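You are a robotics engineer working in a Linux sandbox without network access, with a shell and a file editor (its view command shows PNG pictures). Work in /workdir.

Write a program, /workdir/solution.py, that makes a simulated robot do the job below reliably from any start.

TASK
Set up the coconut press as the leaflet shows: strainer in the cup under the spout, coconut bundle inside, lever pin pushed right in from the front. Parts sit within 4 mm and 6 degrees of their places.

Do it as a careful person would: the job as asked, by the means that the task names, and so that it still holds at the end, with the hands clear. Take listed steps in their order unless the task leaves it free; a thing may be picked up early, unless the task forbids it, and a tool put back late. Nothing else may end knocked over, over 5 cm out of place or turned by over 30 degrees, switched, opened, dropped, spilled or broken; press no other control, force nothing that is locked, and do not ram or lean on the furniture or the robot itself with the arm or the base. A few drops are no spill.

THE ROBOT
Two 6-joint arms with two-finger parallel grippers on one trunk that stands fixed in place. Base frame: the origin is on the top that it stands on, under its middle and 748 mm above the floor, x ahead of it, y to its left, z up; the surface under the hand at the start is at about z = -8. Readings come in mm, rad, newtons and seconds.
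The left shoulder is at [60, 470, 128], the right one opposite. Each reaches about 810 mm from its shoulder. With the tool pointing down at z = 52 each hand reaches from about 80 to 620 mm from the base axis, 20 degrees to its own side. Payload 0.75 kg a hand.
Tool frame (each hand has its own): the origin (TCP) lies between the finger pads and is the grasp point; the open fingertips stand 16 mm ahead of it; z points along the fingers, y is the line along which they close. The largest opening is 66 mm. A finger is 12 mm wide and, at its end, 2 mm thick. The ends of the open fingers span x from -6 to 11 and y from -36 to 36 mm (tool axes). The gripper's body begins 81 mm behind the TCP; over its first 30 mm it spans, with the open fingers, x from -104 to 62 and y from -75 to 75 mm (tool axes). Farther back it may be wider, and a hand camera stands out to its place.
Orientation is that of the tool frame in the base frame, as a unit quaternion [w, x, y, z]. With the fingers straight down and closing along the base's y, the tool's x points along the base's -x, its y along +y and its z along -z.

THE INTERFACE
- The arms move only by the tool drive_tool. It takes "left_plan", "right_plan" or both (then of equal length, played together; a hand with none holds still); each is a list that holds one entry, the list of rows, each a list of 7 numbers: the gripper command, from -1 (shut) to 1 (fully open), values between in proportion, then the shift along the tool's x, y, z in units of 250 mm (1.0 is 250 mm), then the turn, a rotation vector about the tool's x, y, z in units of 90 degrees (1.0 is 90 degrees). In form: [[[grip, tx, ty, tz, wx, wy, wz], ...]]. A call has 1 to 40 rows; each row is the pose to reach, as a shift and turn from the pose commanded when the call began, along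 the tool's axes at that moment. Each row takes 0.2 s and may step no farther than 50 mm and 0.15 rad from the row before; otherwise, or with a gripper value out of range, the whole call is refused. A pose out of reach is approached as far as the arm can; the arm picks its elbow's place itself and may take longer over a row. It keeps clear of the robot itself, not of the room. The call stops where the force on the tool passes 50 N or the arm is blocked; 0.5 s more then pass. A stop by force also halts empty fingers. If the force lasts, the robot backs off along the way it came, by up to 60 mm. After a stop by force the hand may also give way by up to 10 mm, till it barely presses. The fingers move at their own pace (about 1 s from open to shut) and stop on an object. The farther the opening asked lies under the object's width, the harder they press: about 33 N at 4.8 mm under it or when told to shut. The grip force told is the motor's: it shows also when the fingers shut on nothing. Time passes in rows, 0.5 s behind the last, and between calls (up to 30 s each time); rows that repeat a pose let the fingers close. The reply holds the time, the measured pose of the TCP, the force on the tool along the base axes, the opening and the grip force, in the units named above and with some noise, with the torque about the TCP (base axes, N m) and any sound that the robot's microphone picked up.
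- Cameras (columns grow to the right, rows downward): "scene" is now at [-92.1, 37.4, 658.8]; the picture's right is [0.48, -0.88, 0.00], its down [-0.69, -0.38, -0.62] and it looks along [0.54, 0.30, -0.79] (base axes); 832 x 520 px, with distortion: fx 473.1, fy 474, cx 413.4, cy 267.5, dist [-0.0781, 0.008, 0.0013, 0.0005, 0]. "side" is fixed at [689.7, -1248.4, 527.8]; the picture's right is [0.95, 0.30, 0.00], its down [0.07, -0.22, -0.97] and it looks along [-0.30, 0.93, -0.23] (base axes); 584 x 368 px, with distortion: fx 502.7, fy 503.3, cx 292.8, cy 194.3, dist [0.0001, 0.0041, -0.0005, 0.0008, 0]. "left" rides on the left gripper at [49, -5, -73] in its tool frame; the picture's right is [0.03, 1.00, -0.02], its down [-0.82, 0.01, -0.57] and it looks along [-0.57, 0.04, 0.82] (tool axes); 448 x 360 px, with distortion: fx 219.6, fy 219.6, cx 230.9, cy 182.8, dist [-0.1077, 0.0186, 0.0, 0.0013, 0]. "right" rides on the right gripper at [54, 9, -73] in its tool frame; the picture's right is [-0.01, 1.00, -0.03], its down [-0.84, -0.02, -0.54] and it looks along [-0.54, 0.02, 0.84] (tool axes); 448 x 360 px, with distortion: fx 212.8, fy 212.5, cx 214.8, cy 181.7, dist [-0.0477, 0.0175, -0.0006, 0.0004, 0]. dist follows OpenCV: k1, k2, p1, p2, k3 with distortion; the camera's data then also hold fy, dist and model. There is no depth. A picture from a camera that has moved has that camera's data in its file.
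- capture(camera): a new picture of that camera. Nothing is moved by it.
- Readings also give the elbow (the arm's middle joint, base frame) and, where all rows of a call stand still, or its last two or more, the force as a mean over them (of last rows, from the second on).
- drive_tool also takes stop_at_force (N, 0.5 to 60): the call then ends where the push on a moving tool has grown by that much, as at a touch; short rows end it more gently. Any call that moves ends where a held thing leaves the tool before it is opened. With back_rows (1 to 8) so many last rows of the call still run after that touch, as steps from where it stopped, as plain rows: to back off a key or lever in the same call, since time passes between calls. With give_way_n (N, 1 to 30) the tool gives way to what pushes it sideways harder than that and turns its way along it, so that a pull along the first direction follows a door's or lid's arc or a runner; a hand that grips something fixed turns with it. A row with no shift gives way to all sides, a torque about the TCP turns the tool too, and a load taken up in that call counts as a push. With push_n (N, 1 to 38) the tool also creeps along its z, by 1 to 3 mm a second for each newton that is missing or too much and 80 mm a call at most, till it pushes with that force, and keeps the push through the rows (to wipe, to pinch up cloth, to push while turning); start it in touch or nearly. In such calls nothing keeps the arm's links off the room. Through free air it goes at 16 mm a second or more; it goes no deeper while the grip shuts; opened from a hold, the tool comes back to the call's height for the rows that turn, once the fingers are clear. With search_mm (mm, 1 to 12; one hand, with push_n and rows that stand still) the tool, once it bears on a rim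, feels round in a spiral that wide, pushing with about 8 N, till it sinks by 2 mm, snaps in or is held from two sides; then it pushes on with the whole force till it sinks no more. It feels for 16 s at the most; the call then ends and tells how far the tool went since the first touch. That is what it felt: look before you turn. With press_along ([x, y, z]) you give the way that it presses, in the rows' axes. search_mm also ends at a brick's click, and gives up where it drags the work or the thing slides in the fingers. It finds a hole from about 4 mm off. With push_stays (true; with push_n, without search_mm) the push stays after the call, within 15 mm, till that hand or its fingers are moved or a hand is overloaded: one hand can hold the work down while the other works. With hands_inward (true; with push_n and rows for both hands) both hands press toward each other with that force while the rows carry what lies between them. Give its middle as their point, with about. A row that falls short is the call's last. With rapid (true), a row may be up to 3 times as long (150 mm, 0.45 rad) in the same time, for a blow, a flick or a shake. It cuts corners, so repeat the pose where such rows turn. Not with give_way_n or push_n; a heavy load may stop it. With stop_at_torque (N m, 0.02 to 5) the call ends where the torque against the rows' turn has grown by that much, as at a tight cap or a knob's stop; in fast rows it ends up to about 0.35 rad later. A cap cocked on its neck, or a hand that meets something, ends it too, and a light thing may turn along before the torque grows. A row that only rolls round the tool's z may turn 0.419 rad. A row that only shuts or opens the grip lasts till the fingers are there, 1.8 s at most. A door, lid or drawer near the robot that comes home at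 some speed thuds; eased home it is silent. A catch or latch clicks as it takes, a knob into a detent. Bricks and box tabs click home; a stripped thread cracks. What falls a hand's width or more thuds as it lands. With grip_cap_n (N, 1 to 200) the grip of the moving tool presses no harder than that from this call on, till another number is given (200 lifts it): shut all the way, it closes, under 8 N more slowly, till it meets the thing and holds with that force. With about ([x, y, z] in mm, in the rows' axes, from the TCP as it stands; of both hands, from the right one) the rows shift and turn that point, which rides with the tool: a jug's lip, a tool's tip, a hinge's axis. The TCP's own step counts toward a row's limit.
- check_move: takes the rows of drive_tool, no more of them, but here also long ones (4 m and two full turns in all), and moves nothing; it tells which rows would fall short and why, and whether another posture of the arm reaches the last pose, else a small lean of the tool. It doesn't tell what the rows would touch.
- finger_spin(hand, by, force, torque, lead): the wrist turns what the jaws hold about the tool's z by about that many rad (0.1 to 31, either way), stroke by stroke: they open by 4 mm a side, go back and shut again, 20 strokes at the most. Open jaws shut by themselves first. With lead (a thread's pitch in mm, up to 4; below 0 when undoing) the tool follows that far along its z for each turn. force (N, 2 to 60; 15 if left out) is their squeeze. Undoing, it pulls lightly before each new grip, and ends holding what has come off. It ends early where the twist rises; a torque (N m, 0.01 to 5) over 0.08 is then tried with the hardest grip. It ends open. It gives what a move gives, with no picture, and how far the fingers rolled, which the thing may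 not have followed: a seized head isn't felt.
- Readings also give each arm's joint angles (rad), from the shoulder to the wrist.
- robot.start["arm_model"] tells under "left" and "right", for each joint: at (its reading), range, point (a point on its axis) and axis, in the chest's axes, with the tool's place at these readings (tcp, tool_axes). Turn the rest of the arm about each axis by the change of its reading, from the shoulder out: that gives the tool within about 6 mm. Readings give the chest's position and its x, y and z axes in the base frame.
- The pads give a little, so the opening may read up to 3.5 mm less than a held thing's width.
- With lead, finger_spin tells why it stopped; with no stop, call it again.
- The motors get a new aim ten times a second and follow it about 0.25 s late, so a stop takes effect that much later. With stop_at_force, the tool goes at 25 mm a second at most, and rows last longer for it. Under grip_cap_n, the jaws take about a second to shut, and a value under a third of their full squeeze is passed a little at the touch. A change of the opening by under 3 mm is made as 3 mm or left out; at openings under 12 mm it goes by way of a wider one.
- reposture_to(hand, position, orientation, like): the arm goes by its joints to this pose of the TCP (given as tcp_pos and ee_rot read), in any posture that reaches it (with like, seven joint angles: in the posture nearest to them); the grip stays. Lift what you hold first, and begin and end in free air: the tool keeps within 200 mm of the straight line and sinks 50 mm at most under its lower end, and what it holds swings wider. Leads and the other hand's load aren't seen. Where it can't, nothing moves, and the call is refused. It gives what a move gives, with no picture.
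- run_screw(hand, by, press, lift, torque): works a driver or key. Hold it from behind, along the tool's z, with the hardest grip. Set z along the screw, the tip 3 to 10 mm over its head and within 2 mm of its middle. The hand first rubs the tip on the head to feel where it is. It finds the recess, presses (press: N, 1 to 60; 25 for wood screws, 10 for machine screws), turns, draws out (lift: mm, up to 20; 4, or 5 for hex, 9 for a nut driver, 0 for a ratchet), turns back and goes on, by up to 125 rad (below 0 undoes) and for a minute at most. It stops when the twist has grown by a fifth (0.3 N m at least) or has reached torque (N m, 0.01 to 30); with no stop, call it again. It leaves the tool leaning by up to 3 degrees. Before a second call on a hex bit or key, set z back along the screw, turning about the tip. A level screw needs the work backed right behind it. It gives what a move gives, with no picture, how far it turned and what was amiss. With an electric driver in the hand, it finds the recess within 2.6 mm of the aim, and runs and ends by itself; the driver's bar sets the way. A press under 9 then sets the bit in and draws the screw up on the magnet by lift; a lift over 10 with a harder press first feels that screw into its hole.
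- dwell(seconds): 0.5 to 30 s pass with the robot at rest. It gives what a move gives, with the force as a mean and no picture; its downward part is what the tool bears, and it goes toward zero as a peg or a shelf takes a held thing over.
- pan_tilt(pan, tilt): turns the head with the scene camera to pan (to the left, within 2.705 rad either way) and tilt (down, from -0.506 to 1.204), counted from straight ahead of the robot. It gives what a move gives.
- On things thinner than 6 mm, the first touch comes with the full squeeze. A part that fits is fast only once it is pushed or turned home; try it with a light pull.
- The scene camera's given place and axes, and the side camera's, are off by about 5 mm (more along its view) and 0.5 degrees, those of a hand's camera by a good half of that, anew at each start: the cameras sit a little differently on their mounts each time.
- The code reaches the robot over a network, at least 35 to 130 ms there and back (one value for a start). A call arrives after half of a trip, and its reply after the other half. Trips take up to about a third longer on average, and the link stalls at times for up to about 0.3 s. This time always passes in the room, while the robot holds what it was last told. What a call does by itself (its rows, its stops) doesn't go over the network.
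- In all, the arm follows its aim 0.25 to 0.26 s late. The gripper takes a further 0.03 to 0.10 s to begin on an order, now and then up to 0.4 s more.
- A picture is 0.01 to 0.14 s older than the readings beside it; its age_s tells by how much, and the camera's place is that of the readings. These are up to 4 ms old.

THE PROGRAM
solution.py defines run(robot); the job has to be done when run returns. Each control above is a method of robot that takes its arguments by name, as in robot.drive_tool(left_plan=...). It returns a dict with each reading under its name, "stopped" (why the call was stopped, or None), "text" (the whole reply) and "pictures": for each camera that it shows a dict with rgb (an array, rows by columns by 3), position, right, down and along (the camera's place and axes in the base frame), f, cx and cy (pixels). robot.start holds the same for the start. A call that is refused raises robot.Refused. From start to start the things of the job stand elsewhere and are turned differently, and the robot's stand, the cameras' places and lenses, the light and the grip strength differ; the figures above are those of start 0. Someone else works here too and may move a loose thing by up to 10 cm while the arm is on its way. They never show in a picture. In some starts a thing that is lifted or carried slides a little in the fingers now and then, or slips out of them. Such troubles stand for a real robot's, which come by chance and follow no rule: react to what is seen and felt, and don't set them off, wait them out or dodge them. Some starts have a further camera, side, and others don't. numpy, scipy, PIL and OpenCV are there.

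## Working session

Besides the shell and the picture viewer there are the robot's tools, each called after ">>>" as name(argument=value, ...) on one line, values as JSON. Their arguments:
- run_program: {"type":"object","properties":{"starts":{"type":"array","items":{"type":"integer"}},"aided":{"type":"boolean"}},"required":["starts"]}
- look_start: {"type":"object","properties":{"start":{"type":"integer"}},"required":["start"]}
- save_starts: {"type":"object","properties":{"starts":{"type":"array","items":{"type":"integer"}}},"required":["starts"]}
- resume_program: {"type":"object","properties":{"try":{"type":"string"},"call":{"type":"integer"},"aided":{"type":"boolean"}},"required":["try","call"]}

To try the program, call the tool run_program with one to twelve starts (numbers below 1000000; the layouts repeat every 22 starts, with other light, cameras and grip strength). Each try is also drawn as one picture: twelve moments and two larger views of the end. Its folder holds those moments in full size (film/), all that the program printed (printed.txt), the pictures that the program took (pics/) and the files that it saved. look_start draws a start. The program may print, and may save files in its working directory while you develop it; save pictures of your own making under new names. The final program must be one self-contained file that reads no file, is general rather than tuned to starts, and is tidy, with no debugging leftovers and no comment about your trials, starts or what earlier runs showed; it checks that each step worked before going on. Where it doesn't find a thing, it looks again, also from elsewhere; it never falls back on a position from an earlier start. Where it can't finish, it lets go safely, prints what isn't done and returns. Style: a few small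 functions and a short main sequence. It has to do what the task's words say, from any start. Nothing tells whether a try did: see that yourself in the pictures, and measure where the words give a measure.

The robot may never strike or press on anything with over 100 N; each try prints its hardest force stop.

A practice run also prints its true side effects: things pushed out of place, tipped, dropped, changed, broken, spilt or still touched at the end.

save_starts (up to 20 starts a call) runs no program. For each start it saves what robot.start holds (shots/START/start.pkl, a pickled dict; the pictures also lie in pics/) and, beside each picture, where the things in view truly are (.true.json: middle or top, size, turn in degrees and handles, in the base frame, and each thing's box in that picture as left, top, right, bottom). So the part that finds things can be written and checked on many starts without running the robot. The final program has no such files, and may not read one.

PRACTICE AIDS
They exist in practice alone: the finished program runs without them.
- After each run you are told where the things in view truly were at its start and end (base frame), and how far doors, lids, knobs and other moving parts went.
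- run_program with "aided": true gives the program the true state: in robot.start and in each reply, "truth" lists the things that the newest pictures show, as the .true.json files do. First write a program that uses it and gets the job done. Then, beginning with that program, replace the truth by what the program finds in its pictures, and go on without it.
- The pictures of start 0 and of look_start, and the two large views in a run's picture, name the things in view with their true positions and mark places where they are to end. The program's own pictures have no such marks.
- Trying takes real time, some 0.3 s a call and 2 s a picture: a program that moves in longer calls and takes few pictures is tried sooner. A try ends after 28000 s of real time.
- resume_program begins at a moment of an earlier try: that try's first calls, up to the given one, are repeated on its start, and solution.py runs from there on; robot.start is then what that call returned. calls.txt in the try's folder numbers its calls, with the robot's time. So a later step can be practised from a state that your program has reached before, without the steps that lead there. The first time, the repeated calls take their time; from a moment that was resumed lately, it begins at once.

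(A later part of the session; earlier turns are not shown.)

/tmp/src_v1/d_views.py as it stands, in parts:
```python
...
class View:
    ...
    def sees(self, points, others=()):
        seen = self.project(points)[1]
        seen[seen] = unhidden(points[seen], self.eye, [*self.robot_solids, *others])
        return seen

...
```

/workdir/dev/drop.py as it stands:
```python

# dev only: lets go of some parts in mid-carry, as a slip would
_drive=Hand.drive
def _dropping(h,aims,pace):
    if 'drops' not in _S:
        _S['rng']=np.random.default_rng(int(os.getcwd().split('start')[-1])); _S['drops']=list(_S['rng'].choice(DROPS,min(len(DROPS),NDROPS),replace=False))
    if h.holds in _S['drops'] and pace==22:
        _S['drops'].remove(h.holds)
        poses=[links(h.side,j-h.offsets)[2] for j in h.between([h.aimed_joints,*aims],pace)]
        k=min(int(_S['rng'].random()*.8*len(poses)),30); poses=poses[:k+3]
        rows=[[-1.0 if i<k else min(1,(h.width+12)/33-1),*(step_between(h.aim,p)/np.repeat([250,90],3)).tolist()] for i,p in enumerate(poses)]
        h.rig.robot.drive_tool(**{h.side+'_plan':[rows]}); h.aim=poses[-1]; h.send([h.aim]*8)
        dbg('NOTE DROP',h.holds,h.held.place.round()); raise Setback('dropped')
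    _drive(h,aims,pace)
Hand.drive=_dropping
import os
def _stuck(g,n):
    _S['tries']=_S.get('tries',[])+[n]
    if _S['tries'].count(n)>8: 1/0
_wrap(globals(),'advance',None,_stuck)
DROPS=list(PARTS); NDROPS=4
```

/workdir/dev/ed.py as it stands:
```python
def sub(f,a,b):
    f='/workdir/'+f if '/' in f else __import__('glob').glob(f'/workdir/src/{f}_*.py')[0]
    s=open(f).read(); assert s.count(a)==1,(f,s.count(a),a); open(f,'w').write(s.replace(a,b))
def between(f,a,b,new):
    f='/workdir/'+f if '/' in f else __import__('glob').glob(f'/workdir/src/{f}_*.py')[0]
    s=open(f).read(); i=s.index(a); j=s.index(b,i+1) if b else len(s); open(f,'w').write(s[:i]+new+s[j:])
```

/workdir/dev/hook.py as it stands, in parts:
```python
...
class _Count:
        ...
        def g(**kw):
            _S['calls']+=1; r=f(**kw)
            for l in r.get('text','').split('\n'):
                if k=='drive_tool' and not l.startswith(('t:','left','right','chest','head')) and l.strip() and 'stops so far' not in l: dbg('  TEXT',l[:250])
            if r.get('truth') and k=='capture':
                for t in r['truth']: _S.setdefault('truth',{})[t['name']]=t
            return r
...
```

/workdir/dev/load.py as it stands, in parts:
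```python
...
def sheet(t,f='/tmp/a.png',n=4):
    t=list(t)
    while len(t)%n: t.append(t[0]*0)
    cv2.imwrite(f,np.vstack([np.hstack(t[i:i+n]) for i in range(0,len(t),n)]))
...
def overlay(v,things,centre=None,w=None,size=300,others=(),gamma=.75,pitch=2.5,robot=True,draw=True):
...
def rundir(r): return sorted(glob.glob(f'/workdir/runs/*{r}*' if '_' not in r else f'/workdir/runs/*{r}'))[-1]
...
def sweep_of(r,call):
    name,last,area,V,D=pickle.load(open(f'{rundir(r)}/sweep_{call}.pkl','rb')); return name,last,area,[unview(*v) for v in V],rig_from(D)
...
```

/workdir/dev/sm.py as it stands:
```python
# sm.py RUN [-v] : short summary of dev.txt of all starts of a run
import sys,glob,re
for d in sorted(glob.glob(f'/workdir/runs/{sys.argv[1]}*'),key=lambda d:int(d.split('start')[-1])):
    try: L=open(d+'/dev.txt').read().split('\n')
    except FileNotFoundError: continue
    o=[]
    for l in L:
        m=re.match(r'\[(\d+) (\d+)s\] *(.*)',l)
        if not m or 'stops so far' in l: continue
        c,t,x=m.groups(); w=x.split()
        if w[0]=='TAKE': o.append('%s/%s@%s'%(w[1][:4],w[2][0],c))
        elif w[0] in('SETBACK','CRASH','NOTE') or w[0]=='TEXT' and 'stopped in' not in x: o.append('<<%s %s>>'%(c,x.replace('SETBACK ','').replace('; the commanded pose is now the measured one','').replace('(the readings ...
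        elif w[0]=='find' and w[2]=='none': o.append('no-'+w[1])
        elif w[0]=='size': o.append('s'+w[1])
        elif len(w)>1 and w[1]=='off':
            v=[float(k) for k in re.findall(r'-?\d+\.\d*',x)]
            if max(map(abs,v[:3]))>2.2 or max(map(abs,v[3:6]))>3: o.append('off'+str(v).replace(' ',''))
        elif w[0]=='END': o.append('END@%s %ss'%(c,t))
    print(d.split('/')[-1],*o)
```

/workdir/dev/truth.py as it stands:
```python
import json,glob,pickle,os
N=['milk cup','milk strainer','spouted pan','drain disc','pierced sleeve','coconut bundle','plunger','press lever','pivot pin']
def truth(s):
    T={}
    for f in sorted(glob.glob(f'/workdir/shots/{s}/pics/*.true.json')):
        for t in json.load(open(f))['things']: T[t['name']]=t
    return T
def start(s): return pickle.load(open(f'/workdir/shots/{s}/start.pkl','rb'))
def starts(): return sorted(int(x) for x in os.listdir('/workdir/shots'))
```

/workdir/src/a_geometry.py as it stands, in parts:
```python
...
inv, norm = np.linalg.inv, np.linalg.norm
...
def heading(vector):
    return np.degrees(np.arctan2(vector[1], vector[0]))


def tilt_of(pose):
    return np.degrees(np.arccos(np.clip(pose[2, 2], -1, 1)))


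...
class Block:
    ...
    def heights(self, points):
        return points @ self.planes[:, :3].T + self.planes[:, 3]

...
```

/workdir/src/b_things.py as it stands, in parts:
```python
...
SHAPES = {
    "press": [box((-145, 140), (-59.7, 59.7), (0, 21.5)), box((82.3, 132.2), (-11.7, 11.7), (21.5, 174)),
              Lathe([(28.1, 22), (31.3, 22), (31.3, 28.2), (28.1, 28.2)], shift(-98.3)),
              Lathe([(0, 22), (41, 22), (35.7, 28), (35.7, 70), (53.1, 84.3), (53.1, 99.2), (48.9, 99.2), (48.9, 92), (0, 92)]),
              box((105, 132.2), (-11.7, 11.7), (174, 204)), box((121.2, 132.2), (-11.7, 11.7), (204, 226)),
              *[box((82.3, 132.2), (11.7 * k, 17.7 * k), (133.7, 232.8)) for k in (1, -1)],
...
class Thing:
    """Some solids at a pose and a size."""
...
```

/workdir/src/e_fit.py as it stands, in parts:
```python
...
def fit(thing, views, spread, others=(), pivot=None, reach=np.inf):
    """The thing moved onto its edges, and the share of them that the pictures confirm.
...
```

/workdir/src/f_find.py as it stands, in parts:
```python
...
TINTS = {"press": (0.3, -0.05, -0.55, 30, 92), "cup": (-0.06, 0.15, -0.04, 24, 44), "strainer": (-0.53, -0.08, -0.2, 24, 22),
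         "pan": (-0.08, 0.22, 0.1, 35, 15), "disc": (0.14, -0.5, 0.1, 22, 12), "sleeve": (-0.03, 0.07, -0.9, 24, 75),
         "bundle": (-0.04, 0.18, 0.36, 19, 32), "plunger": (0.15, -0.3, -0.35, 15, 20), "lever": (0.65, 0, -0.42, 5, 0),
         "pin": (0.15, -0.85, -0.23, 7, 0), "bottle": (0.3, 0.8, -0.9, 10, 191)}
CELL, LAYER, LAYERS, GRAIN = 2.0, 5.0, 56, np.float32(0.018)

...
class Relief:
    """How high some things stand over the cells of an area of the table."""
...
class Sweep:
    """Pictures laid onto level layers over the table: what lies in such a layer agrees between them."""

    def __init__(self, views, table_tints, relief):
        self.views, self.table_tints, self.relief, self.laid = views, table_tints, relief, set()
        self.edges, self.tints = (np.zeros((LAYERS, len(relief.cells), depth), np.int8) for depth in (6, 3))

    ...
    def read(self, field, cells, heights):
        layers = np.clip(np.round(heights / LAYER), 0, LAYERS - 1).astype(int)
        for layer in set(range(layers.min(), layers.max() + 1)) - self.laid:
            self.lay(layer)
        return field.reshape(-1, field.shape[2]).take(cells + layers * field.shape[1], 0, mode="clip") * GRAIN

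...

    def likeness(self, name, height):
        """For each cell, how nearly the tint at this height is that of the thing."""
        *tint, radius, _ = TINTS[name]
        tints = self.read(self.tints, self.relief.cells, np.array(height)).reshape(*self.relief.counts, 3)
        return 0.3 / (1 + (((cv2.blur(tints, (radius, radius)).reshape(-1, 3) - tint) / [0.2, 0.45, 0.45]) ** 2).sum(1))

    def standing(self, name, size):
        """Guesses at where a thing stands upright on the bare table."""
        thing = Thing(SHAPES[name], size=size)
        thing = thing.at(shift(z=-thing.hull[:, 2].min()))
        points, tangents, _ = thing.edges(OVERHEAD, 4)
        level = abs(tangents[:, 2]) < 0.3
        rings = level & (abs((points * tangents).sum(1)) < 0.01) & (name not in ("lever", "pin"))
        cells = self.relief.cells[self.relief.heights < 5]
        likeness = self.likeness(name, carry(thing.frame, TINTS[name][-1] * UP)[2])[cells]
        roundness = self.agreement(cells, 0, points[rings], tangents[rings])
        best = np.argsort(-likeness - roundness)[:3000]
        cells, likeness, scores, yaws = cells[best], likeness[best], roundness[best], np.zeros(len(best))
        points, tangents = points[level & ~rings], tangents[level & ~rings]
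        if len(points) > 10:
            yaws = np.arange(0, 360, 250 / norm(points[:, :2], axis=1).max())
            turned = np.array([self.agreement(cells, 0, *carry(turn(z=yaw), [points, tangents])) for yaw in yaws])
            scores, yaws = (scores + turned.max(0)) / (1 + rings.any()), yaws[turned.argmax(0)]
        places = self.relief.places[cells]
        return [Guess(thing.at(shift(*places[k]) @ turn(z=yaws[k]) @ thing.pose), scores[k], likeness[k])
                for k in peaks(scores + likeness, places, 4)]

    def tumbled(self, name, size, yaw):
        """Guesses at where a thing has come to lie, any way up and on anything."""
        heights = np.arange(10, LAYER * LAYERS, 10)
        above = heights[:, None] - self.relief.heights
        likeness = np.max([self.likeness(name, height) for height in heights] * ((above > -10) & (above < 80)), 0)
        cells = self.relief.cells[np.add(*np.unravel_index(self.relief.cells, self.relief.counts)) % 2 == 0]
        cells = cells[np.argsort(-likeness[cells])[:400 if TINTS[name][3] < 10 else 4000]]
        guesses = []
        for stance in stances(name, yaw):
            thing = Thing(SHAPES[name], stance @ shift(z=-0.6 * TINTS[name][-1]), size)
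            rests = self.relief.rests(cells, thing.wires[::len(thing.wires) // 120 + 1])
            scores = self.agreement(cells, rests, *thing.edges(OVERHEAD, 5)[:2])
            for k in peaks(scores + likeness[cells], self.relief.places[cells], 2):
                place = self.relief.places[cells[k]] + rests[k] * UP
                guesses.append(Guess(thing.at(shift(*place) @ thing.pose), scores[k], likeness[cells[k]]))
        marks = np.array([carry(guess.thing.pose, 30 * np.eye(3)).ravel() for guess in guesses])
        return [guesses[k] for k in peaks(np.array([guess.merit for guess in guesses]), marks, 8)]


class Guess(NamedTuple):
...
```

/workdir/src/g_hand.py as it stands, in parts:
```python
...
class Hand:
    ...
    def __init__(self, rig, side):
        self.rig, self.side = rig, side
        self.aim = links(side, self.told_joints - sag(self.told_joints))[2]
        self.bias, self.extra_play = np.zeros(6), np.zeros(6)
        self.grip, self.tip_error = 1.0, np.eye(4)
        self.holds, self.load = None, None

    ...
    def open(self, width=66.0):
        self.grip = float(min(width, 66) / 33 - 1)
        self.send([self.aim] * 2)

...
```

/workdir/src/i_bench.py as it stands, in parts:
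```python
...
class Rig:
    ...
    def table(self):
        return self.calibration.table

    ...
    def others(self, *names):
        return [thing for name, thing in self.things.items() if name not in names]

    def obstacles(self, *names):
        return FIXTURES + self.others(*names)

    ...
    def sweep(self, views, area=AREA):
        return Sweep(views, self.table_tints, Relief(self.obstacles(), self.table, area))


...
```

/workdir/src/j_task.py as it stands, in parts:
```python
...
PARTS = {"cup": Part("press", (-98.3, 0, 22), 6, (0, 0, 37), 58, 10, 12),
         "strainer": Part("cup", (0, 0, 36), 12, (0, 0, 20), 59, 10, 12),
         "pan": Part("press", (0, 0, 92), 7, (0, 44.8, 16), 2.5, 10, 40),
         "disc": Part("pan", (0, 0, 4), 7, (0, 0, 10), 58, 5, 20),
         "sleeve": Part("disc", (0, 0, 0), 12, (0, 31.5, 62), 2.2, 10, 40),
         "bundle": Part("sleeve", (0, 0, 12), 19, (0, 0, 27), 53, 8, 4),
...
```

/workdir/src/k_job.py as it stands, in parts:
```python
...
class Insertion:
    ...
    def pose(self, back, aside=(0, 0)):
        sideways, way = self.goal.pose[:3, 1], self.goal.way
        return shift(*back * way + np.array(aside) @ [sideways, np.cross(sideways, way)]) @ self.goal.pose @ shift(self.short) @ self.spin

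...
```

>>> run_program(starts=[129,130,131,132,133,134,135], aided=true)

```text
start 129: the program ran to its end; ended at 1059 s after 694 calls; force stops 0; side effects: none; picture: runs/027_start129/film.png
truly, at the start (base frame, mm): milk cup middle [281.0, 287.0, 19.0], turned -73.0 degrees; milk strainer middle [120.0, 299.0, 7.0], turned -42.0 degrees; spouted pan middle [318.0, 435.0, 7.0], turned -79.0 degrees; drain disc middle [422.0, 293.0, 2.0], turned -11.0 degrees; pierced sleeve middle [422.0, 487.0, 31.0], turned -71.0 degrees; coconut bundle middle [355.0, -83.0, 15.0], turned 112.0 degrees; plunger middle [415.0, 9.0, 22.0], turned -175.0 degrees; press lever middle [183.0, 95.0, 9.0], turned -82.0 degrees; pivot pin middle [482.0, -77.0, 5.0], turned -86.0 degrees; powder drawer middle [251.0, -388.0, 19.0], turned -98.0 degrees; clamp plate middle [478.0, -522.0, 12.0], turned -87.0 degrees; copper hopper middle [486.0, -361.0, 25.0], turned -117.0 degrees; plate rest middle [478.0, -522.0, 2.0], turned -87.0 degrees; wing nut middle [321.0, -267.0, 7.0], turned -131.0 degrees; spacer middle [171.0, -285.0, 10.0], turned -143.0 degrees; wing nut middle [386.0, -258.0, 7.0], turned -130.0 degrees
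truly, at the end (base frame, mm): milk cup middle [311.0, 211.0, 39.0], turned -52.0 degrees; milk strainer middle [312.0, 210.0, 61.0], turned -39.0 degrees; spouted pan middle [316.0, 140.0, 92.0], turned -86.0 degrees; drain disc middle [318.0, 120.0, 91.0], turned 12.0 degrees; pierced sleeve middle [318.0, 119.0, 120.0], turned -160.0 degrees; coconut bundle middle [317.0, 120.0, 115.0], turned 134.0 degrees; plunger middle [318.0, 119.0, 159.0], turned -112.0 degrees; press lever middle [317.0, 141.0, 198.0], turned -87.0 degrees; pivot pin middle [315.0, 28.0, 198.0], turned -83.0 degrees; powder drawer middle [251.0, -388.0, 19.0], turned -98.0 degrees; drip plate middle [381.0, 697.0, 4.0], turned -91.0 degrees; coffee cup middle [303.0, 818.0, 28.0], turned -133.0 degrees; woven tray middle [120.0, 764.0, 9.0], turned -77.0 degrees; clamp plate middle [478.0, -522.0, 12.0], turned -87.0 degrees; plate rest middle [478.0, -522.0, 2.0], turned -87.0 degrees; spacer middle [171.0, -285.0, 10.0], turned -143.0 degrees
Setback: the left arm was stopped: stopped in row 7 (left hand): the held thing left the tool; the commanded pose is now the measured one
Setback: the cup is not in the fingers
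Setback: dropped
Setback: the strainer is not in the fingers
Setback: dropped
Setback: the pan is not in the fingers
Setback: the left arm was stopped: stopped in row 15 (left hand): the held thing left the tool; the commanded pose is now the measured one
Setback: the pan is not in the fingers
Setback: dropped
Setback: the disc is not in the fingers
Setback: dropped
Setback: the pin is not in the fingers

start 130: the program ran to its end; ended at 312 s after 143 calls; force stops 0; side effects: none; picture: runs/027_start130/film.png
truly, at the start (base frame, mm): milk cup middle [265.0, 339.0, 18.0], turned -84.0 degrees; milk strainer middle [220.0, 439.0, 6.0], turned 166.0 degrees; spouted pan middle [371.0, 391.0, 5.0], turned 91.0 degrees; drain disc middle [65.0, 238.0, 0.0], turned -61.0 degrees; pierced sleeve middle [141.0, 112.0, 32.0], turned 46.0 degrees; coconut bundle middle [313.0, -92.0, 14.0], turned -110.0 degrees; plunger middle [538.0, 472.0, 22.0], turned -114.0 degrees; press lever middle [249.0, 138.0, 8.0], turned -89.0 degrees; pivot pin middle [390.0, -134.0, 3.0], turned -62.0 degrees; copper hopper middle [404.0, -377.0, 24.0], turned -82.0 degrees; powder drawer middle [225.0, -350.0, 15.0], turned -133.0 degrees; clamp plate middle [423.0, -549.0, 9.0], turned -97.0 degrees; plate rest middle [423.0, -549.0, -1.0], turned -97.0 degrees; wing nut middle [347.0, -272.0, 5.0], turned -68.0 degrees; washing-up liquid middle [504.0, -259.0, 94.0], turned -120.0 degrees; wing nut middle [265.0, -253.0, 5.0], turned -52.0 degrees
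truly, at the end (base frame, mm): milk cup middle [321.0, 343.0, 22.0], turned -149.0 degrees; milk strainer middle [220.0, 439.0, 6.0], turned 166.0 degrees; spouted pan middle [371.0, 391.0, 5.0], turned 91.0 degrees; drain disc middle [65.0, 238.0, 0.0], turned -61.0 degrees; pierced sleeve middle [141.0, 112.0, 32.0], turned 46.0 degrees; coconut bundle middle [313.0, -92.0, 14.0], turned -110.0 degrees; plunger middle [538.0, 472.0, 22.0], turned -114.0 degrees; press lever middle [249.0, 138.0, 8.0], turned -89.0 degrees; pivot pin middle [390.0, -134.0, 3.0], turned -62.0 degrees; copper hopper middle [404.0, -377.0, 24.0], turned -82.0 degrees; clamp plate middle [423.0, -549.0, 9.0], turned -97.0 degrees; powder drawer middle [225.0, -350.0, 15.0], turned -133.0 degrees; drip plate middle [448.0, 653.0, 1.0], turned -126.0 degrees; plate rest middle [423.0, -549.0, -1.0], turned -97.0 degrees; picture leaflet middle [554.0, 197.0, 133.0], turned -97.0 degrees; wing nut middle [347.0, -272.0, 5.0], turned -68.0 degrees
Setback: the left arm was stopped: stopped in row 7 (left hand): the held thing left the tool; the commanded pose is now the measured one
Setback: the cup is not in the fingers
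Setback: the cup is not to be seen
Setback: the cup is not where it should be
Setback: the cup can't be taken as it lies
Setback: the cup is not to be seen

start 131: the program ran to its end; ended at 737 s after 388 calls; force stops 0; side effects: none; picture: runs/027_start131/film.png
truly, at the start (base frame, mm): milk cup middle [287.0, 327.0, 22.0], turned -91.0 degrees; milk strainer middle [191.0, 371.0, 11.0], turned -154.0 degrees; spouted pan middle [409.0, 335.0, 10.0], turned -72.0 degrees; drain disc middle [518.0, 478.0, 5.0], turned -148.0 degrees; pierced sleeve middle [557.0, -143.0, 34.0], turned -93.0 degrees; coconut bundle middle [133.0, 37.0, 18.0], turned -104.0 degrees; plunger middle [454.0, 139.0, 25.0], turned -107.0 degrees; press lever middle [215.0, 158.0, 13.0], turned -94.0 degrees; pivot pin middle [486.0, -26.0, 9.0], turned -101.0 degrees; powder drawer middle [294.0, -400.0, 22.0], turned -68.0 degrees; spacer middle [248.0, -321.0, 13.0], turned -60.0 degrees; clamp plate middle [451.0, -526.0, 15.0], turned -92.0 degrees; copper hopper middle [427.0, -321.0, 28.0], turned -81.0 degrees; plate rest middle [451.0, -526.0, 6.0], turned -92.0 degrees; spacer middle [263.0, -258.0, 13.0], turned -47.0 degrees; picture leaflet middle [604.0, -566.0, 123.0], turned -95.0 degrees
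truly, at the end (base frame, mm): milk cup middle [357.0, 197.0, 42.0], turned 178.0 degrees; milk strainer middle [357.0, 196.0, 64.0], turned -127.0 degrees; spouted pan middle [355.0, 124.0, 95.0], turned -92.0 degrees; drain disc middle [355.0, 104.0, 94.0], turned 165.0 degrees; pierced sleeve middle [203.0, -49.0, 30.0], turned -109.0 degrees; coconut bundle middle [133.0, 37.0, 18.0], turned -104.0 degrees; plunger middle [454.0, 139.0, 25.0], turned -107.0 degrees; press lever middle [215.0, 158.0, 13.0], turned -94.0 degrees; pivot pin middle [486.0, -26.0, 9.0], turned -101.0 degrees; woven tray middle [214.0, 725.0, 12.0], turned -92.0 degrees; drip plate middle [430.0, 645.0, 8.0], turned -68.0 degrees; coffee cup middle [397.0, 804.0, 35.0], turned -42.0 degrees; spacer middle [248.0, -321.0, 13.0], turned -60.0 degrees; powder drawer middle [294.0, -400.0, 22.0], turned -68.0 degrees; spacer middle [263.0, -258.0, 13.0], turned -47.0 degrees; filter chamber middle [487.0, 842.0, 28.0], turned -106.0 degrees
Setback: the strainer is not where it should be
Setback: dropped
Setback: the pan is not in the fingers
Setback: dropped
Setback: the sleeve is not in the fingers
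Setback: the sleeve is not to be seen
Setback: the sleeve is not to be seen
Setback: the right arm was stopped: out of reach
Setback: the right arm was stopped: out of reach
Setback: the right arm was stopped: out of reach

start 132: the program ran to its end; ended at 1231 s after 850 calls; force stops 0; side effects: none; picture: runs/027_start132/film.png
truly, at the start (base frame, mm): milk cup middle [89.0, 266.0, 15.0], turned 96.0 degrees; milk strainer middle [214.0, 499.0, 4.0], turned 137.0 degrees; spouted pan middle [343.0, 471.0, 3.0], turned -63.0 degrees; drain disc middle [416.0, 352.0, -2.0], turned 73.0 degrees; pierced sleeve middle [509.0, 522.0, 27.0], turned 22.0 degrees; coconut bundle middle [224.0, -92.0, 11.0], turned -103.0 degrees; plunger middle [444.0, -93.0, 18.0], turned -55.0 degrees; press lever middle [193.0, 161.0, 5.0], turned -79.0 degrees; pivot pin middle [335.0, -13.0, 1.0], turned -73.0 degrees; powder drawer middle [290.0, -349.0, 15.0], turned -97.0 degrees; clamp plate middle [481.0, -475.0, 8.0], turned -84.0 degrees; plate rest middle [481.0, -475.0, -2.0], turned -84.0 degrees; spacer middle [291.0, -254.0, 6.0], turned -92.0 degrees; copper hopper middle [475.0, -249.0, 21.0], turned -99.0 degrees; wing nut middle [297.0, -202.0, 4.0], turned -46.0 degrees; picture leaflet middle [604.0, 221.0, 123.0], turned -83.0 degrees
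truly, at the end (base frame, mm): milk cup middle [330.0, 254.0, 35.0], turned 46.0 degrees; milk strainer middle [330.0, 254.0, 57.0], turned 66.0 degrees; spouted pan middle [335.0, 183.0, 88.0], turned -85.0 degrees; drain disc middle [337.0, 163.0, 87.0], turned 33.0 degrees; pierced sleeve middle [337.0, 164.0, 116.0], turned -65.0 degrees; coconut bundle middle [335.0, 164.0, 111.0], turned -101.0 degrees; plunger middle [337.0, 164.0, 156.0], turned 72.0 degrees; press lever middle [337.0, 184.0, 194.0], turned -85.0 degrees; pivot pin middle [338.0, 71.0, 194.0], turned -84.0 degrees; powder drawer middle [290.0, -349.0, 15.0], turned -97.0 degrees; woven tray middle [135.0, 748.0, 5.0], turned -85.0 degrees; drip plate middle [388.0, 723.0, 1.0], turned -86.0 degrees; coffee cup middle [310.0, 860.0, 27.0], turned -61.0 degrees; clamp plate middle [481.0, -475.0, 8.0], turned -84.0 degrees; plate rest middle [481.0, -475.0, -2.0], turned -84.0 degrees; spacer middle [291.0, -254.0, 6.0], turned -92.0 degrees
Setback: dropped
Setback: the cup is not in the fingers
Setback: dropped
Setback: the strainer is not in the fingers
Setback: dropped
Setback: the bundle is not in the fingers
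Setback: dropped
Setback: the lever is not in the fingers

start 133: the program ran to its end; ended at 465 s after 205 calls; force stops 0; side effects: none; picture: runs/027_start133/film.png
truly, at the start (base frame, mm): milk cup middle [118.0, 324.0, 17.0], turned 44.0 degrees; milk strainer middle [215.0, 410.0, 6.0], turned -67.0 degrees; spouted pan middle [327.0, 410.0, 5.0], turned -100.0 degrees; drain disc middle [463.0, 511.0, 0.0], turned -84.0 degrees; pierced sleeve middle [368.0, 304.0, 30.0], turned 173.0 degrees; coconut bundle middle [328.0, -55.0, 13.0], turned -74.0 degrees; plunger middle [411.0, 99.0, 21.0], turned -83.0 degrees; press lever middle [210.0, 107.0, 8.0], turned -85.0 degrees; pivot pin middle [336.0, -136.0, 3.0], turned -99.0 degrees; powder drawer middle [277.0, -393.0, 16.0], turned -79.0 degrees; washing-up liquid middle [435.0, -269.0, 95.0], turned 175.0 degrees; copper hopper middle [450.0, -375.0, 24.0], turned -48.0 degrees; clamp plate middle [468.0, -504.0, 9.0], turned -86.0 degrees; plate rest middle [468.0, -504.0, 0.0], turned -86.0 degrees; wing nut middle [339.0, -261.0, 4.0], turned -135.0 degrees; spacer middle [186.0, -263.0, 7.0], turned -106.0 degrees
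truly, at the end (base frame, mm): milk cup middle [175.0, 272.0, 21.0], turned -5.0 degrees; milk strainer middle [215.0, 410.0, 6.0], turned -67.0 degrees; spouted pan middle [327.0, 410.0, 5.0], turned -100.0 degrees; drain disc middle [463.0, 511.0, 0.0], turned -84.0 degrees; pierced sleeve middle [368.0, 304.0, 30.0], turned 173.0 degrees; coconut bundle middle [328.0, -55.0, 13.0], turned -74.0 degrees; plunger middle [411.0, 99.0, 21.0], turned -83.0 degrees; press lever middle [210.0, 107.0, 8.0], turned -85.0 degrees; pivot pin middle [336.0, -136.0, 3.0], turned -99.0 degrees; drip plate middle [301.0, 670.0, 2.0], turned -107.0 degrees; powder drawer middle [277.0, -393.0, 16.0], turned -79.0 degrees; woven tray middle [109.0, 712.0, 6.0], turned -83.0 degrees; coffee cup middle [273.0, 822.0, 27.0], turned -51.0 degrees; clamp plate middle [468.0, -504.0, 9.0], turned -86.0 degrees; copper hopper middle [450.0, -375.0, 24.0], turned -48.0 degrees; plate rest middle [468.0, -504.0, 0.0], turned -86.0 degrees
Setback: dropped
Setback: the cup is not in the fingers
Setback: the cup is not where it should be
Setback: the cup is not to be seen
Setback: the cup is not to be seen
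Setback: the cup is not to be seen
Setback: the cup is not to be seen

start 134: the program ran to its end; ended at 757 s after 410 calls; force stops 0; side effects: press basket was dropped, not set down; picture: runs/027_start134/film.png
truly, at the start (base frame, mm): milk cup middle [323.0, 382.0, 18.0], turned -126.0 degrees; milk strainer middle [272.0, 479.0, 7.0], turned -103.0 degrees; spouted pan middle [84.0, 235.0, 6.0], turned 89.0 degrees; drain disc middle [447.0, 583.0, 1.0], turned -52.0 degrees; pierced sleeve middle [431.0, 369.0, 31.0], turned 98.0 degrees; coconut bundle middle [122.0, -4.0, 14.0], turned -111.0 degrees; plunger middle [467.0, 164.0, 22.0], turned 113.0 degrees; press lever middle [197.0, 200.0, 9.0], turned -99.0 degrees; pivot pin middle [450.0, 39.0, 4.0], turned -74.0 degrees; clamp plate middle [395.0, -509.0, 11.0], turned -77.0 degrees; plate rest middle [395.0, -509.0, 1.0], turned -77.0 degrees; picture leaflet middle [572.0, -523.0, 123.0], turned -93.0 degrees; powder drawer middle [177.0, -320.0, 19.0], turned -90.0 degrees; wing nut middle [299.0, -243.0, 6.0], turned -151.0 degrees; copper hopper middle [446.0, -254.0, 26.0], turned -150.0 degrees; wing nut middle [248.0, -215.0, 6.0], turned -90.0 degrees
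truly, at the end (base frame, mm): milk cup middle [336.0, 268.0, 39.0], turned 140.0 degrees; milk strainer middle [336.0, 267.0, 63.0], turned -145.0 degrees; spouted pan middle [331.0, 193.0, 95.0], turned -93.0 degrees; drain disc middle [330.0, 172.0, 94.0], turned -109.0 degrees; pierced sleeve middle [437.0, 221.0, 27.0], turned -42.0 degrees; coconut bundle middle [122.0, -4.0, 14.0], turned -111.0 degrees; plunger middle [484.0, 157.0, 22.0], turned 116.0 degrees; press lever middle [197.0, 200.0, 9.0], turned -99.0 degrees; pivot pin middle [450.0, 39.0, 4.0], turned -74.0 degrees; clamp plate middle [395.0, -509.0, 11.0], turned -77.0 degrees; plate rest middle [395.0, -509.0, 1.0], turned -77.0 degrees; woven tray middle [241.0, 819.0, 7.0], turned -142.0 degrees; powder drawer middle [177.0, -320.0, 19.0], turned -90.0 degrees; picture leaflet middle [572.0, -523.0, 123.0], turned -93.0 degrees; drip plate middle [450.0, 749.0, 3.0], turned -124.0 degrees; wing nut middle [299.0, -243.0, 6.0], turned -151.0 degrees
Setback: the disc is not where it should be
Setback: dropped
Setback: the disc is not in the fingers
Setback: dropped
Setback: the sleeve is not in the fingers
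Setback: the sleeve is not to be seen
Setback: the sleeve is not to be seen
Setback: the sleeve is not where it should be
Setback: the sleeve is not to be seen

start 135: the program ran to its end; ended at 1004 s after 645 calls; force stops 0; side effects: none; picture: runs/027_start135/film.png
truly, at the start (base frame, mm): milk cup middle [122.0, 306.0, 24.0], turned -101.0 degrees; milk strainer middle [263.0, 414.0, 11.0], turned -76.0 degrees; spouted pan middle [360.0, 432.0, 10.0], turned -91.0 degrees; drain disc middle [367.0, 559.0, 5.0], turned -30.0 degrees; pierced sleeve middle [496.0, 414.0, 38.0], turned -147.0 degrees; coconut bundle middle [306.0, -78.0, 20.0], turned -101.0 degrees; plunger middle [83.0, 82.0, 28.0], turned -122.0 degrees; press lever middle [255.0, 187.0, 14.0], turned -97.0 degrees; pivot pin middle [373.0, -21.0, 9.0], turned -95.0 degrees; clamp plate middle [364.0, -486.0, 14.0], turned -115.0 degrees; plate rest middle [364.0, -486.0, 5.0], turned -115.0 degrees; powder drawer middle [252.0, -344.0, 22.0], turned -124.0 degrees; picture leaflet middle [546.0, -540.0, 137.0], turned -96.0 degrees; copper hopper middle [402.0, -266.0, 26.0], turned -91.0 degrees; wing nut middle [291.0, -246.0, 9.0], turned -145.0 degrees; spacer middle [169.0, -272.0, 13.0], turned -41.0 degrees
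truly, at the end (base frame, mm): milk cup middle [349.0, 269.0, 47.0], turned -95.0 degrees; milk strainer middle [349.0, 269.0, 72.0], turned -128.0 degrees; spouted pan middle [340.0, 187.0, 107.0], turned -95.0 degrees; drain disc middle [337.0, 165.0, 106.0], turned -46.0 degrees; pierced sleeve middle [337.0, 166.0, 139.0], turned -156.0 degrees; coconut bundle middle [334.0, 167.0, 133.0], turned -137.0 degrees; plunger middle [336.0, 165.0, 183.0], turned -171.0 degrees; press lever middle [340.0, 190.0, 227.0], turned -96.0 degrees; pivot pin middle [318.0, 63.0, 227.0], turned 6.0 degrees; clamp plate middle [364.0, -486.0, 14.0], turned -115.0 degrees; plate rest middle [364.0, -486.0, 5.0], turned -115.0 degrees; woven tray middle [252.0, 779.0, 11.0], turned -96.0 degrees; powder drawer middle [252.0, -344.0, 22.0], turned -124.0 degrees; picture leaflet middle [546.0, -540.0, 137.0], turned -96.0 degrees; drip plate middle [454.0, 701.0, 7.0], turned -129.0 degrees; spacer middle [169.0, -272.0, 13.0], turned -41.0 degrees
Setback: dropped
Setback: the pan is not in the fingers
Setback: dropped
Setback: the disc is not in the fingers
Setback: the sleeve is not where it should be
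Setback: dropped
Setback: the lever is not in the fingers
Setback: dropped
Setback: the pin is not in the fingers
```

```bash
cd /workdir/dev && python sm.py 027 | sed -E 's/<<[0-9]+ dropped>> <<[0-9]+ [a-z]+ is not in fingers>>//g'
```

```text
027_start129 no-bottle s0.927 cup/l@35 <<53 left arm was stopped: stopped in row 7 (left hand): held thing left tool>> <<61 cup is not in fingers>> cup/l@78 stra/l@119 <<136 NOTE DROP strainer [241. 219.  82.]>>  stra/l@158 pan/l@192 <<210 NOTE DROP pan [337. 180. 125.]>>  pan/l@234 <<252 left arm was stopped: stopped in row 15 (left hand): held thing left tool>> <<258 pan is not in fingers>> no-pan pan/l@275 disc/l@309 <<327 TEXT heard: thud>> <<328 NOTE DROP disc [348. 152. 119.]>>  disc/l@352 slee/l@387 bund/r@426 bund/l@466 plun/l@509 leve/l@554 pin/r@598 <<619 NOTE DROP pin [ 349. -108.   67.]>>  pin/r@641 END@692 147s <<694 NOTE BAD disc worst 1.6 plunger>>
027_start130 s1.017 cup/l@36 <<50 left arm was stopped: stopped in row 7 (left hand): held thing left tool>> <<57 cup is not in fingers>> no-cup no-cup <<72 cup is not to be seen>> no-cup cup/l@109 <<113 cup is not where it should be>> no-cup <<127 cup can't be taken as it lies>> no-cup no-cup <<141 cup is not to be seen>> <<141 CRASH Traceback (most recent call last): | try: _run(_Count(robot)) | persist(lambda: advance(rig, missing(rig)[0]), lambda: not missing(rig), 45) | step() | persist(lambda: advance(rig, missing(rig)[0]), lambda: not missing(rig), 45) | if before: before(*a,**k) | if _S['tries'].count(n)>8: 1/0 | ZeroDivisionError: division by zero>> END@141 82s <<143 NOTE BAD cup strainer pan disc sleeve bundle plunger lever pin worst 421.9 plunger>>
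027_start131 s0.924 cup/l@35 stra/l@80 <<83 strainer is not where it should be>> stra/l@100 pan/l@139 <<156 NOTE DROP pan [460. 270.  82.]>>  pan/l@178 disc/l@219 slee/r@263 <<282 NOTE DROP sleeve [248. -56.  43.]>>  no-sleeve no-sleeve <<306 sleeve is not to be seen>> no-sleeve no-sleeve <<342 sleeve is not to be seen>> no-sleeve slee/r@377 <<380 right arm was stopped: out of reach>> slee/r@380 <<383 right arm was stopped: out of reach>> slee/r@383 <<386 right arm was stopped: out of reach>> <<386 CRASH Traceback (most recent call last): | try: _run(_Count(robot)) | persist(lambda: advance(rig, missing(rig)[0]), lambda: not missing(rig), 45) | step() | persist(lambda: advance(rig, missing(rig)[0]), lambda: not missing(rig), 45) | if before: before(*a,**k) | if _S['tries'].count(n)>8: 1/0 | ZeroDivisionError: division by zero>> END@386 125s <<388 NOTE BAD sleeve bundle plunger lever pin worst 252.3 bundle>>
027_start132 s0.924 cup/l@35 <<54 NOTE DROP cup [275. 378.  76.]>>  cup/l@77 stra/l@114 <<131 NOTE DROP strainer [287. 380.  84.]>>  stra/l@154 pan/l@194 disc/l@235 slee/l@279 bund/l@323 <<343 NOTE DROP bundle [251.  52. 195.]>>  bund/l@365 plun/r@424 plun/l@475 leve/l@514 <<533 TEXT heard: thud>> <<534 NOTE DROP lever [306. 232. 257.]>>  no-lever leve/l@561 <<602 NOTE peck lever>> off[-0.0,3.9,-0.2,0.0,-0.0,-1.3] leve/l@638 <<667 NOTE peck lever>> <<683 NOTE peck lever>> off[-0.0,-6.4,-1.9,0.0,-0.0,2.0] leve/l@721 off[-0.0,2.5,-0.4,-0.0,-0.0,-0.8] pin/r@766 <<808 NOTE peck pin>> END@848 139s <<850 NOTE OK worst 2.3 bundle>>
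027_start133 s0.964 cup/l@35 <<53 TEXT heard: thud>> <<54 NOTE DROP cup [208. 323.  80.]>>  no-cup cup/l@77 <<80 cup is not where it should be>> no-cup no-cup <<96 cup is not to be seen>> no-cup no-cup <<133 cup is not to be seen>> no-cup no-cup <<168 cup is not to be seen>> no-cup no-cup <<203 cup is not to be seen>> <<203 CRASH Traceback (most recent call last): | try: _run(_Count(robot)) | persist(lambda: advance(rig, missing(rig)[0]), lambda: not missing(rig), 45) | step() | persist(lambda: advance(rig, missing(rig)[0]), lambda: not missing(rig), 45) | if before: before(*a,**k) | if _S['tries'].count(n)>8: 1/0 | ZeroDivisionError: division by zero>> END@203 109s <<205 NOTE BAD cup strainer pan disc sleeve bundle plunger lever pin worst 419.2 disc>>
027_start134 s0.963 cup/l@35 stra/l@70 pan/l@104 disc/l@142 <<145 disc is not where it should be>> disc/l@161 <<178 NOTE DROP disc [386. 496.  80.]>>  disc/l@200 slee/l@238 <<256 TEXT heard: thud>> <<257 NOTE DROP sleeve [371. 201. 128.]>>  no-sleeve no-sleeve <<281 sleeve is not to be seen>> no-sleeve no-sleeve <<317 sleeve is not to be seen>> no-sleeve slee/l@352 <<355 sleeve is not where it should be>> no-sleeve no-sleeve <<371 sleeve is not to be seen>> no-sleeve <<408 CRASH Traceback (most recent call last): | try: _run(_Count(robot)) | persist(lambda: advance(rig, missing(rig)[0]), lambda: not missing(rig), 45) | step() | persist(lambda: advance(rig, missing(rig)[0]), lambda: not missing(rig), 45) | if before: before(*a,**k) | if _S['tries'].count(n)>8: 1/0 | ZeroDivisionError: division by zero>> END@408 129s <<410 NOTE BAD sleeve bundle plunger lever pin worst 292.4 bundle>>
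027_start135 s1.044 cup/l@35 stra/l@74 pan/l@120 <<139 NOTE DROP pan [394. 360. 104.]>>  pan/l@162 disc/l@198 <<215 NOTE DROP disc [380. 460.  90.]>>  disc/l@238 slee/l@273 <<276 sleeve is not where it should be>> slee/l@293 bund/l@331 off[-2.6,-3.3,-0.1,0.0,-0.0,-0.0] plun/l@397 leve/l@445 <<469 NOTE DROP lever [206.  94.  71.]>>  leve/l@491 off[-0.0,2.7,-0.5,-0.0,0.0,-0.4] pin/r@542 <<568 NOTE DROP pin [234. -62.  21.]>>  pin/r@591 END@643 136s <<645 NOTE BAD pin worst 3.7 bundle>>
```

```bash
cd /workdir/dev
ls ../runs/027_start13[0134]/sweep_* | tr '\n' ' '; grep -h -E "find (cup|sleeve) \[|truth" ../runs/027_start13[0134]/dev.txt | cut -c1-120; cat > v2.py <<'E'
from load import *
T=[]
for a in sys.argv[1:]:
    r,c,x,y=a.split(','); name,last,area,V,g=sweep_of(r,c); p=np.array([float(x),float(y),25])
    V=[v for v in V if v.sees(p[None])[0]][:5]
    for v in V: T.append(overlay(v,[g.things['press']],centre=p,w=260*v.focal[0]/norm(v.eye-p),size=280,draw=False))
    T+=[T[0]*0]*(5-len(V))
sheet(T,n=5)
E
python v2.py 027_start130,72,321,343 027_start131,306,203,-49 027_start133,77,175,272 027_start134,281,437,221
```

```text
../runs/027_start130/sweep_109.pkl ../runs/027_start130/sweep_127.pkl ../runs/027_start130/sweep_141.pkl ../runs/027_start130/sweep_36.pkl ../runs/027_start130/sweep_72.pkl ../runs/027_start131/sweep_100.pkl ../runs/027_start131/sweep_178.pkl ../runs/027_start131/sweep_306.pkl ../runs/027_start131/sweep_342.pkl ../runs/027_start131/sweep_35.pkl ../runs/027_start131/sweep_377.pkl ../runs/027_start133/sweep_133.pkl ../runs/027_start133/sweep_168.pkl ../runs/027_start133/sweep_203.pkl ../runs/027_start133/sweep_35.pkl ../runs/027_start133/sweep_77.pkl ../runs/027_start133/sweep_96.pkl ../runs/027_start134/sweep_161.pkl ../runs/027_start134/sweep_200.pkl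 ../runs/027_start134/sweep_281.pkl ../runs/027_start134/sweep_317.pkl ../runs/027_start134/sweep_35.pkl ../runs/027_start134/sweep_352.pkl ../runs/027_start134/sweep_371.pkl ../runs/027_start134/sweep_408.pkl [36 25s] find cup [264.5 339.1  -6.5] yaw -0 tilt 0 sup 0.50 like 0.26
[36 31s] find sleeve [139.1 112.6  -6.8] yaw 0 tilt 0 sup 0.49 like 0.21
[109 65s] find cup [627.2 571.9  15. ] yaw -126 tilt 73 sup 0.41 like 0.29
[109 65s] truth {'centre': [321.0, 343.0, 22.0], 'yaw': -149.0, 'tilt': 85}
[127 73s] find cup [614.3 457.4 264.7] yaw -169 tilt 104 sup 0.36 like 0.29
[127 73s] truth {'centre': [321.0, 343.0, 22.0], 'yaw': -149.0, 'tilt': 85}
[35 24s] find cup [291.  327.   -3.5] yaw -0 tilt 0 sup 0.51 like 0.28
[35 31s] find sleeve [ 558.5 -147.    -4.7] yaw 0 tilt 0 sup 0.50 like 0.27
[100 53s] truth {'centre': [168.0, 307.0, 11.0], 'yaw': -154.0, 'tilt': 0}
[178 65s] truth {'centre': [413.0, 329.0, 10.0], 'yaw': -72.0, 'tilt': 0}
[377 116s] find sleeve [ -35.2 -345.    28.2] yaw -77 tilt 61 sup 0.51 like 0.21
[377 116s] truth {'centre': [203.0, -49.0, 30.0], 'yaw': -109.0, 'tilt': 90}
[35 24s] find cup [118.9 325.   -4.7] yaw 0 tilt 0 sup 0.59 like 0.23
[35 29s] find sleeve [369.2 305.4  -6.5] yaw 0 tilt 0 sup 0.57 like 0.19
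[77 49s] find cup [146.  538.  174.6] yaw -79 tilt 55 sup 0.39 like 0.29
[77 49s] truth {'centre': [175.0, 272.0, 21.0], 'yaw': -5.0, 'tilt': 85}
[35 25s] find cup [324.1 381.2  -5.9] yaw -0 tilt 0 sup 0.54 like 0.29
[35 31s] find sleeve [432.1 367.2  -6.6] yaw -0 tilt 0 sup 0.62 like 0.27
[161 55s] truth {'centre': [523.0, 553.0, 1.0], 'yaw': -53.0, 'tilt': 0}
[200 65s] truth {'centre': [400.0, 540.0, 1.0], 'yaw': -60.0, 'tilt': 0}
[352 109s] find sleeve [-57.3 552.2 169.1] yaw -93 tilt 80 sup 0.36 like 0.28
[352 109s] truth {'centre': [437.0, 221.0, 27.0], 'yaw': -42.0, 'tilt': 90}
[408 129s] find sleeve [-57.3 553.  169.1] yaw -93 tilt 80 sup 0.36 like 0.28
[408 129s] truth {'centre': [437.0, 221.0, 27.0], 'yaw': -42.0, 'tilt': 90}
```

View /tmp/a.png

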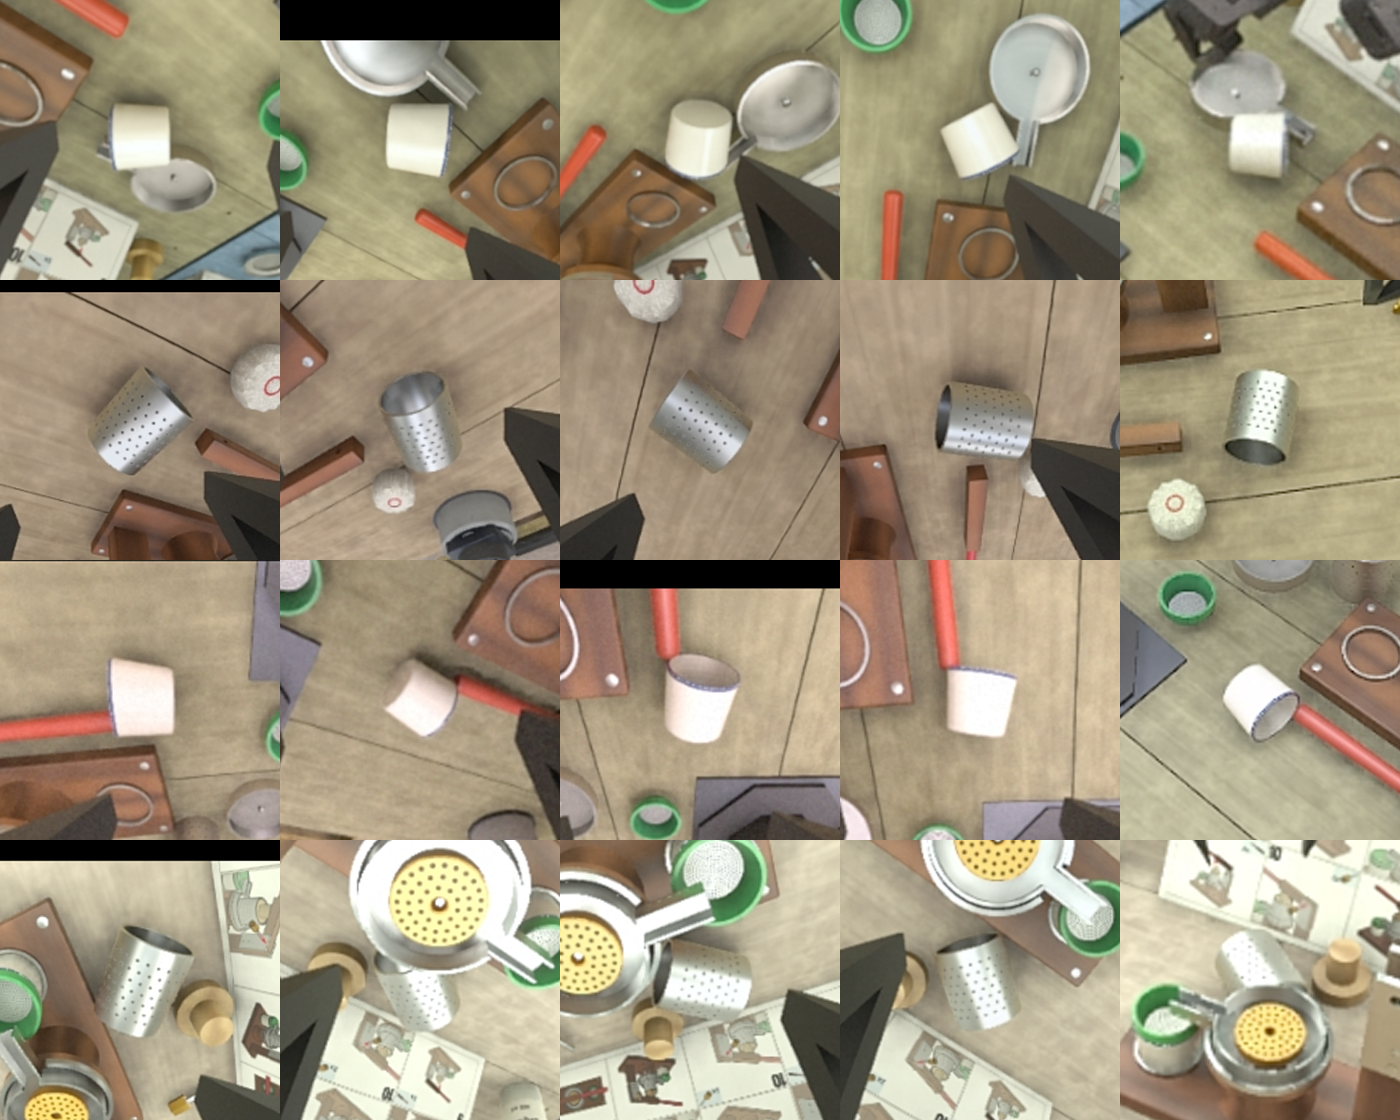

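```bash
cd /workdir/dev && cat > t6.py <<'E'
# offline test of the search on saved sweeps: t6.py RUN,CALL ...
from load import *
import re
for a in sys.argv[1:]:
    r,c=a.split(','); name,last,area,V,g=sweep_of(r,c); L=open(rundir(r)+'/dev.txt').read()
    tr=eval(next(m.group(2) for m in re.finditer(r'\[(\d+) \d+s\] truth (.*)',L) if int(m.group(1))>=int(c)))
    last=None if last is None else Thing(SHAPES[name],last,g.size)
    t0=time.time(); sw=g.sweep(V,area); mid=lambda t:(t.hull.min(0)+t.hull.max(0))/2
    G=sw.tumbled(name,g.size,heading(last.pose[:,0]) if last else -90); t1=time.time()
    F=[Guess(*fit(x.thing,V,(3,3,3,5,5,5),g.others(name)),x.likeness) for x in G]
    print(a[-7:],name,'tilt',tr['tilt'],'%.0f+%.0fs'%(t1-t0,time.time()-t1),*['%s%.2f/%.2f>%.2f'%('[%d,t%d]'%(norm(mid(f.thing)-tr['centre']),tilt_of(f.thing.pose)) if norm(mid(f.thing)-tr['centre'])<25 else '',x.support,x.likeness,f.support) for k,(x,f) in enumerate(zip(G,F)) if k<3 or f.support>.3])
E
python - <<'E'
from ed import *
between('f','''        heights = np.arange(10, LAYER * LAYERS, 10)''','''        guesses = []''','''        heights = np.arange(10, LAYER * LAYERS, 10)
        above = heights[:, None] - self.relief.heights
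        likeness = np.max([self.hue(name, height) for height in heights] * ((above > -10) & (above < 70)), 0) * self.open
        cells = self.relief.cells.reshape(self.relief.counts)[::2, ::2].ravel()
        cells = cells[np.argsort(-likeness[cells])[:300 if TINTS[name][3] < 10 else 4000]]
''')
between('f','''    def likeness''','''    def standing''','''    def patches(self, name, height):
        tints = self.read(self.tints, self.relief.cells, np.array(height)).reshape(*self.relief.counts, 3)
        return cv2.blur(tints, (TINTS[name][3],) * 2).reshape(-1, 3) / TINT_SPREAD

    def likeness(self, name, height):
        """For each cell, how nearly the tint at this height is that of the upright thing."""
        return 0.3 / (1 + ((self.patches(name, height) - TINTS[name][:3] / TINT_SPREAD) ** 2).sum(1))

    def hue(self, name, height):
        """The like for a thing that lies any way up, and so in any light: it has to stand out from the table."""
        patches = self.patches(name, height)
        unlike = (((patches - TINTS[name][:3] / TINT_SPREAD) * [1, 1, 0.2]) ** 2).sum(1)
        return 0.3 / (1 + unlike) * np.minimum(norm(patches, axis=1) / 0.5, 1)

''')
sub('f','CELL, LAYER,','TINT_SPREAD = np.float32([0.2, 0.45, 0.45])\nCELL, LAYER,')
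sub('f','''    def __init__(self, views, table_tints, relief):
        self.views, self.table_tints, self.relief, self.laid = views, table_tints, relief, set()
''','''    def __init__(self, views, table_tints, relief, steep):
        """Nothing can lie where the relief `steep` rises."""
        self.views, self.table_tints, self.relief, self.open, self.laid = views, table_tints, relief, steep.heights < 25, set()
''')
sub('i','''        return Sweep(views, self.table_tints, Relief(self.obstacles(), self.table, area))''','''        reliefs = [Relief(self.obstacles(*but), self.table, area) for but in ([], ["press", *PARTS])]
        return Sweep(views, self.table_tints, *reliefs)''')
sub('f','marks, 8)]','marks, 16)]')
E
(python t6.py 027_start130,72 027_start131,306 027_start130,109 027_start131,342 > /tmp/o1 &  python t6.py 027_start133,77 027_start134,281 027_start133,133 027_start134,317 >/tmp/o2; wait; cat /tmp/o1 /tmp/o2)
```

```text
t130,72 cup tilt 85 5+1s 0.78/0.28>0.26 0.66/0.29>0.38 0.64/0.30>0.23 0.58/0.27>0.33
131,306 sleeve tilt 90 4+1s 0.62/0.26>0.17 0.59/0.27>0.14 0.58/0.27>0.15
130,109 cup tilt 85 13+2s 0.91/0.29>0.14 0.90/0.30>0.27 0.87/0.30>0.38
131,342 sleeve tilt 90 13+2s 0.78/0.28>0.40 0.75/0.28>0.24 0.66/0.28>0.20
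t133,77 cup tilt 85 5+1s 0.48/0.28>0.21 0.44/0.28>0.19 [3,t99]0.42/0.29>0.39 [3,t81]0.41/0.29>0.55
134,281 sleeve tilt 90 4+2s 0.73/0.24>0.20 0.69/0.24>0.23 0.68/0.24>0.18 0.64/0.25>0.36 0.59/0.26>0.35Traceback (most recent call last):
  File "/workdir/dev/t6.py", line 6, in <module>
    tr=eval(next(m.group(2) for m in re.finditer(r'\[(\d+) \d+s\] truth (.*)',L) if int(m.group(1))>=int(c)))
            ~~~~^^^^^^^^^^^^^^^^^^^^^^^^^^^^^^^^^^^^^^^^^^^^^^^^^^^^^^^^^^^^^^^^^^^^^^^^^^^^^^^^^^^^^^^^^^^^
StopIteration
```

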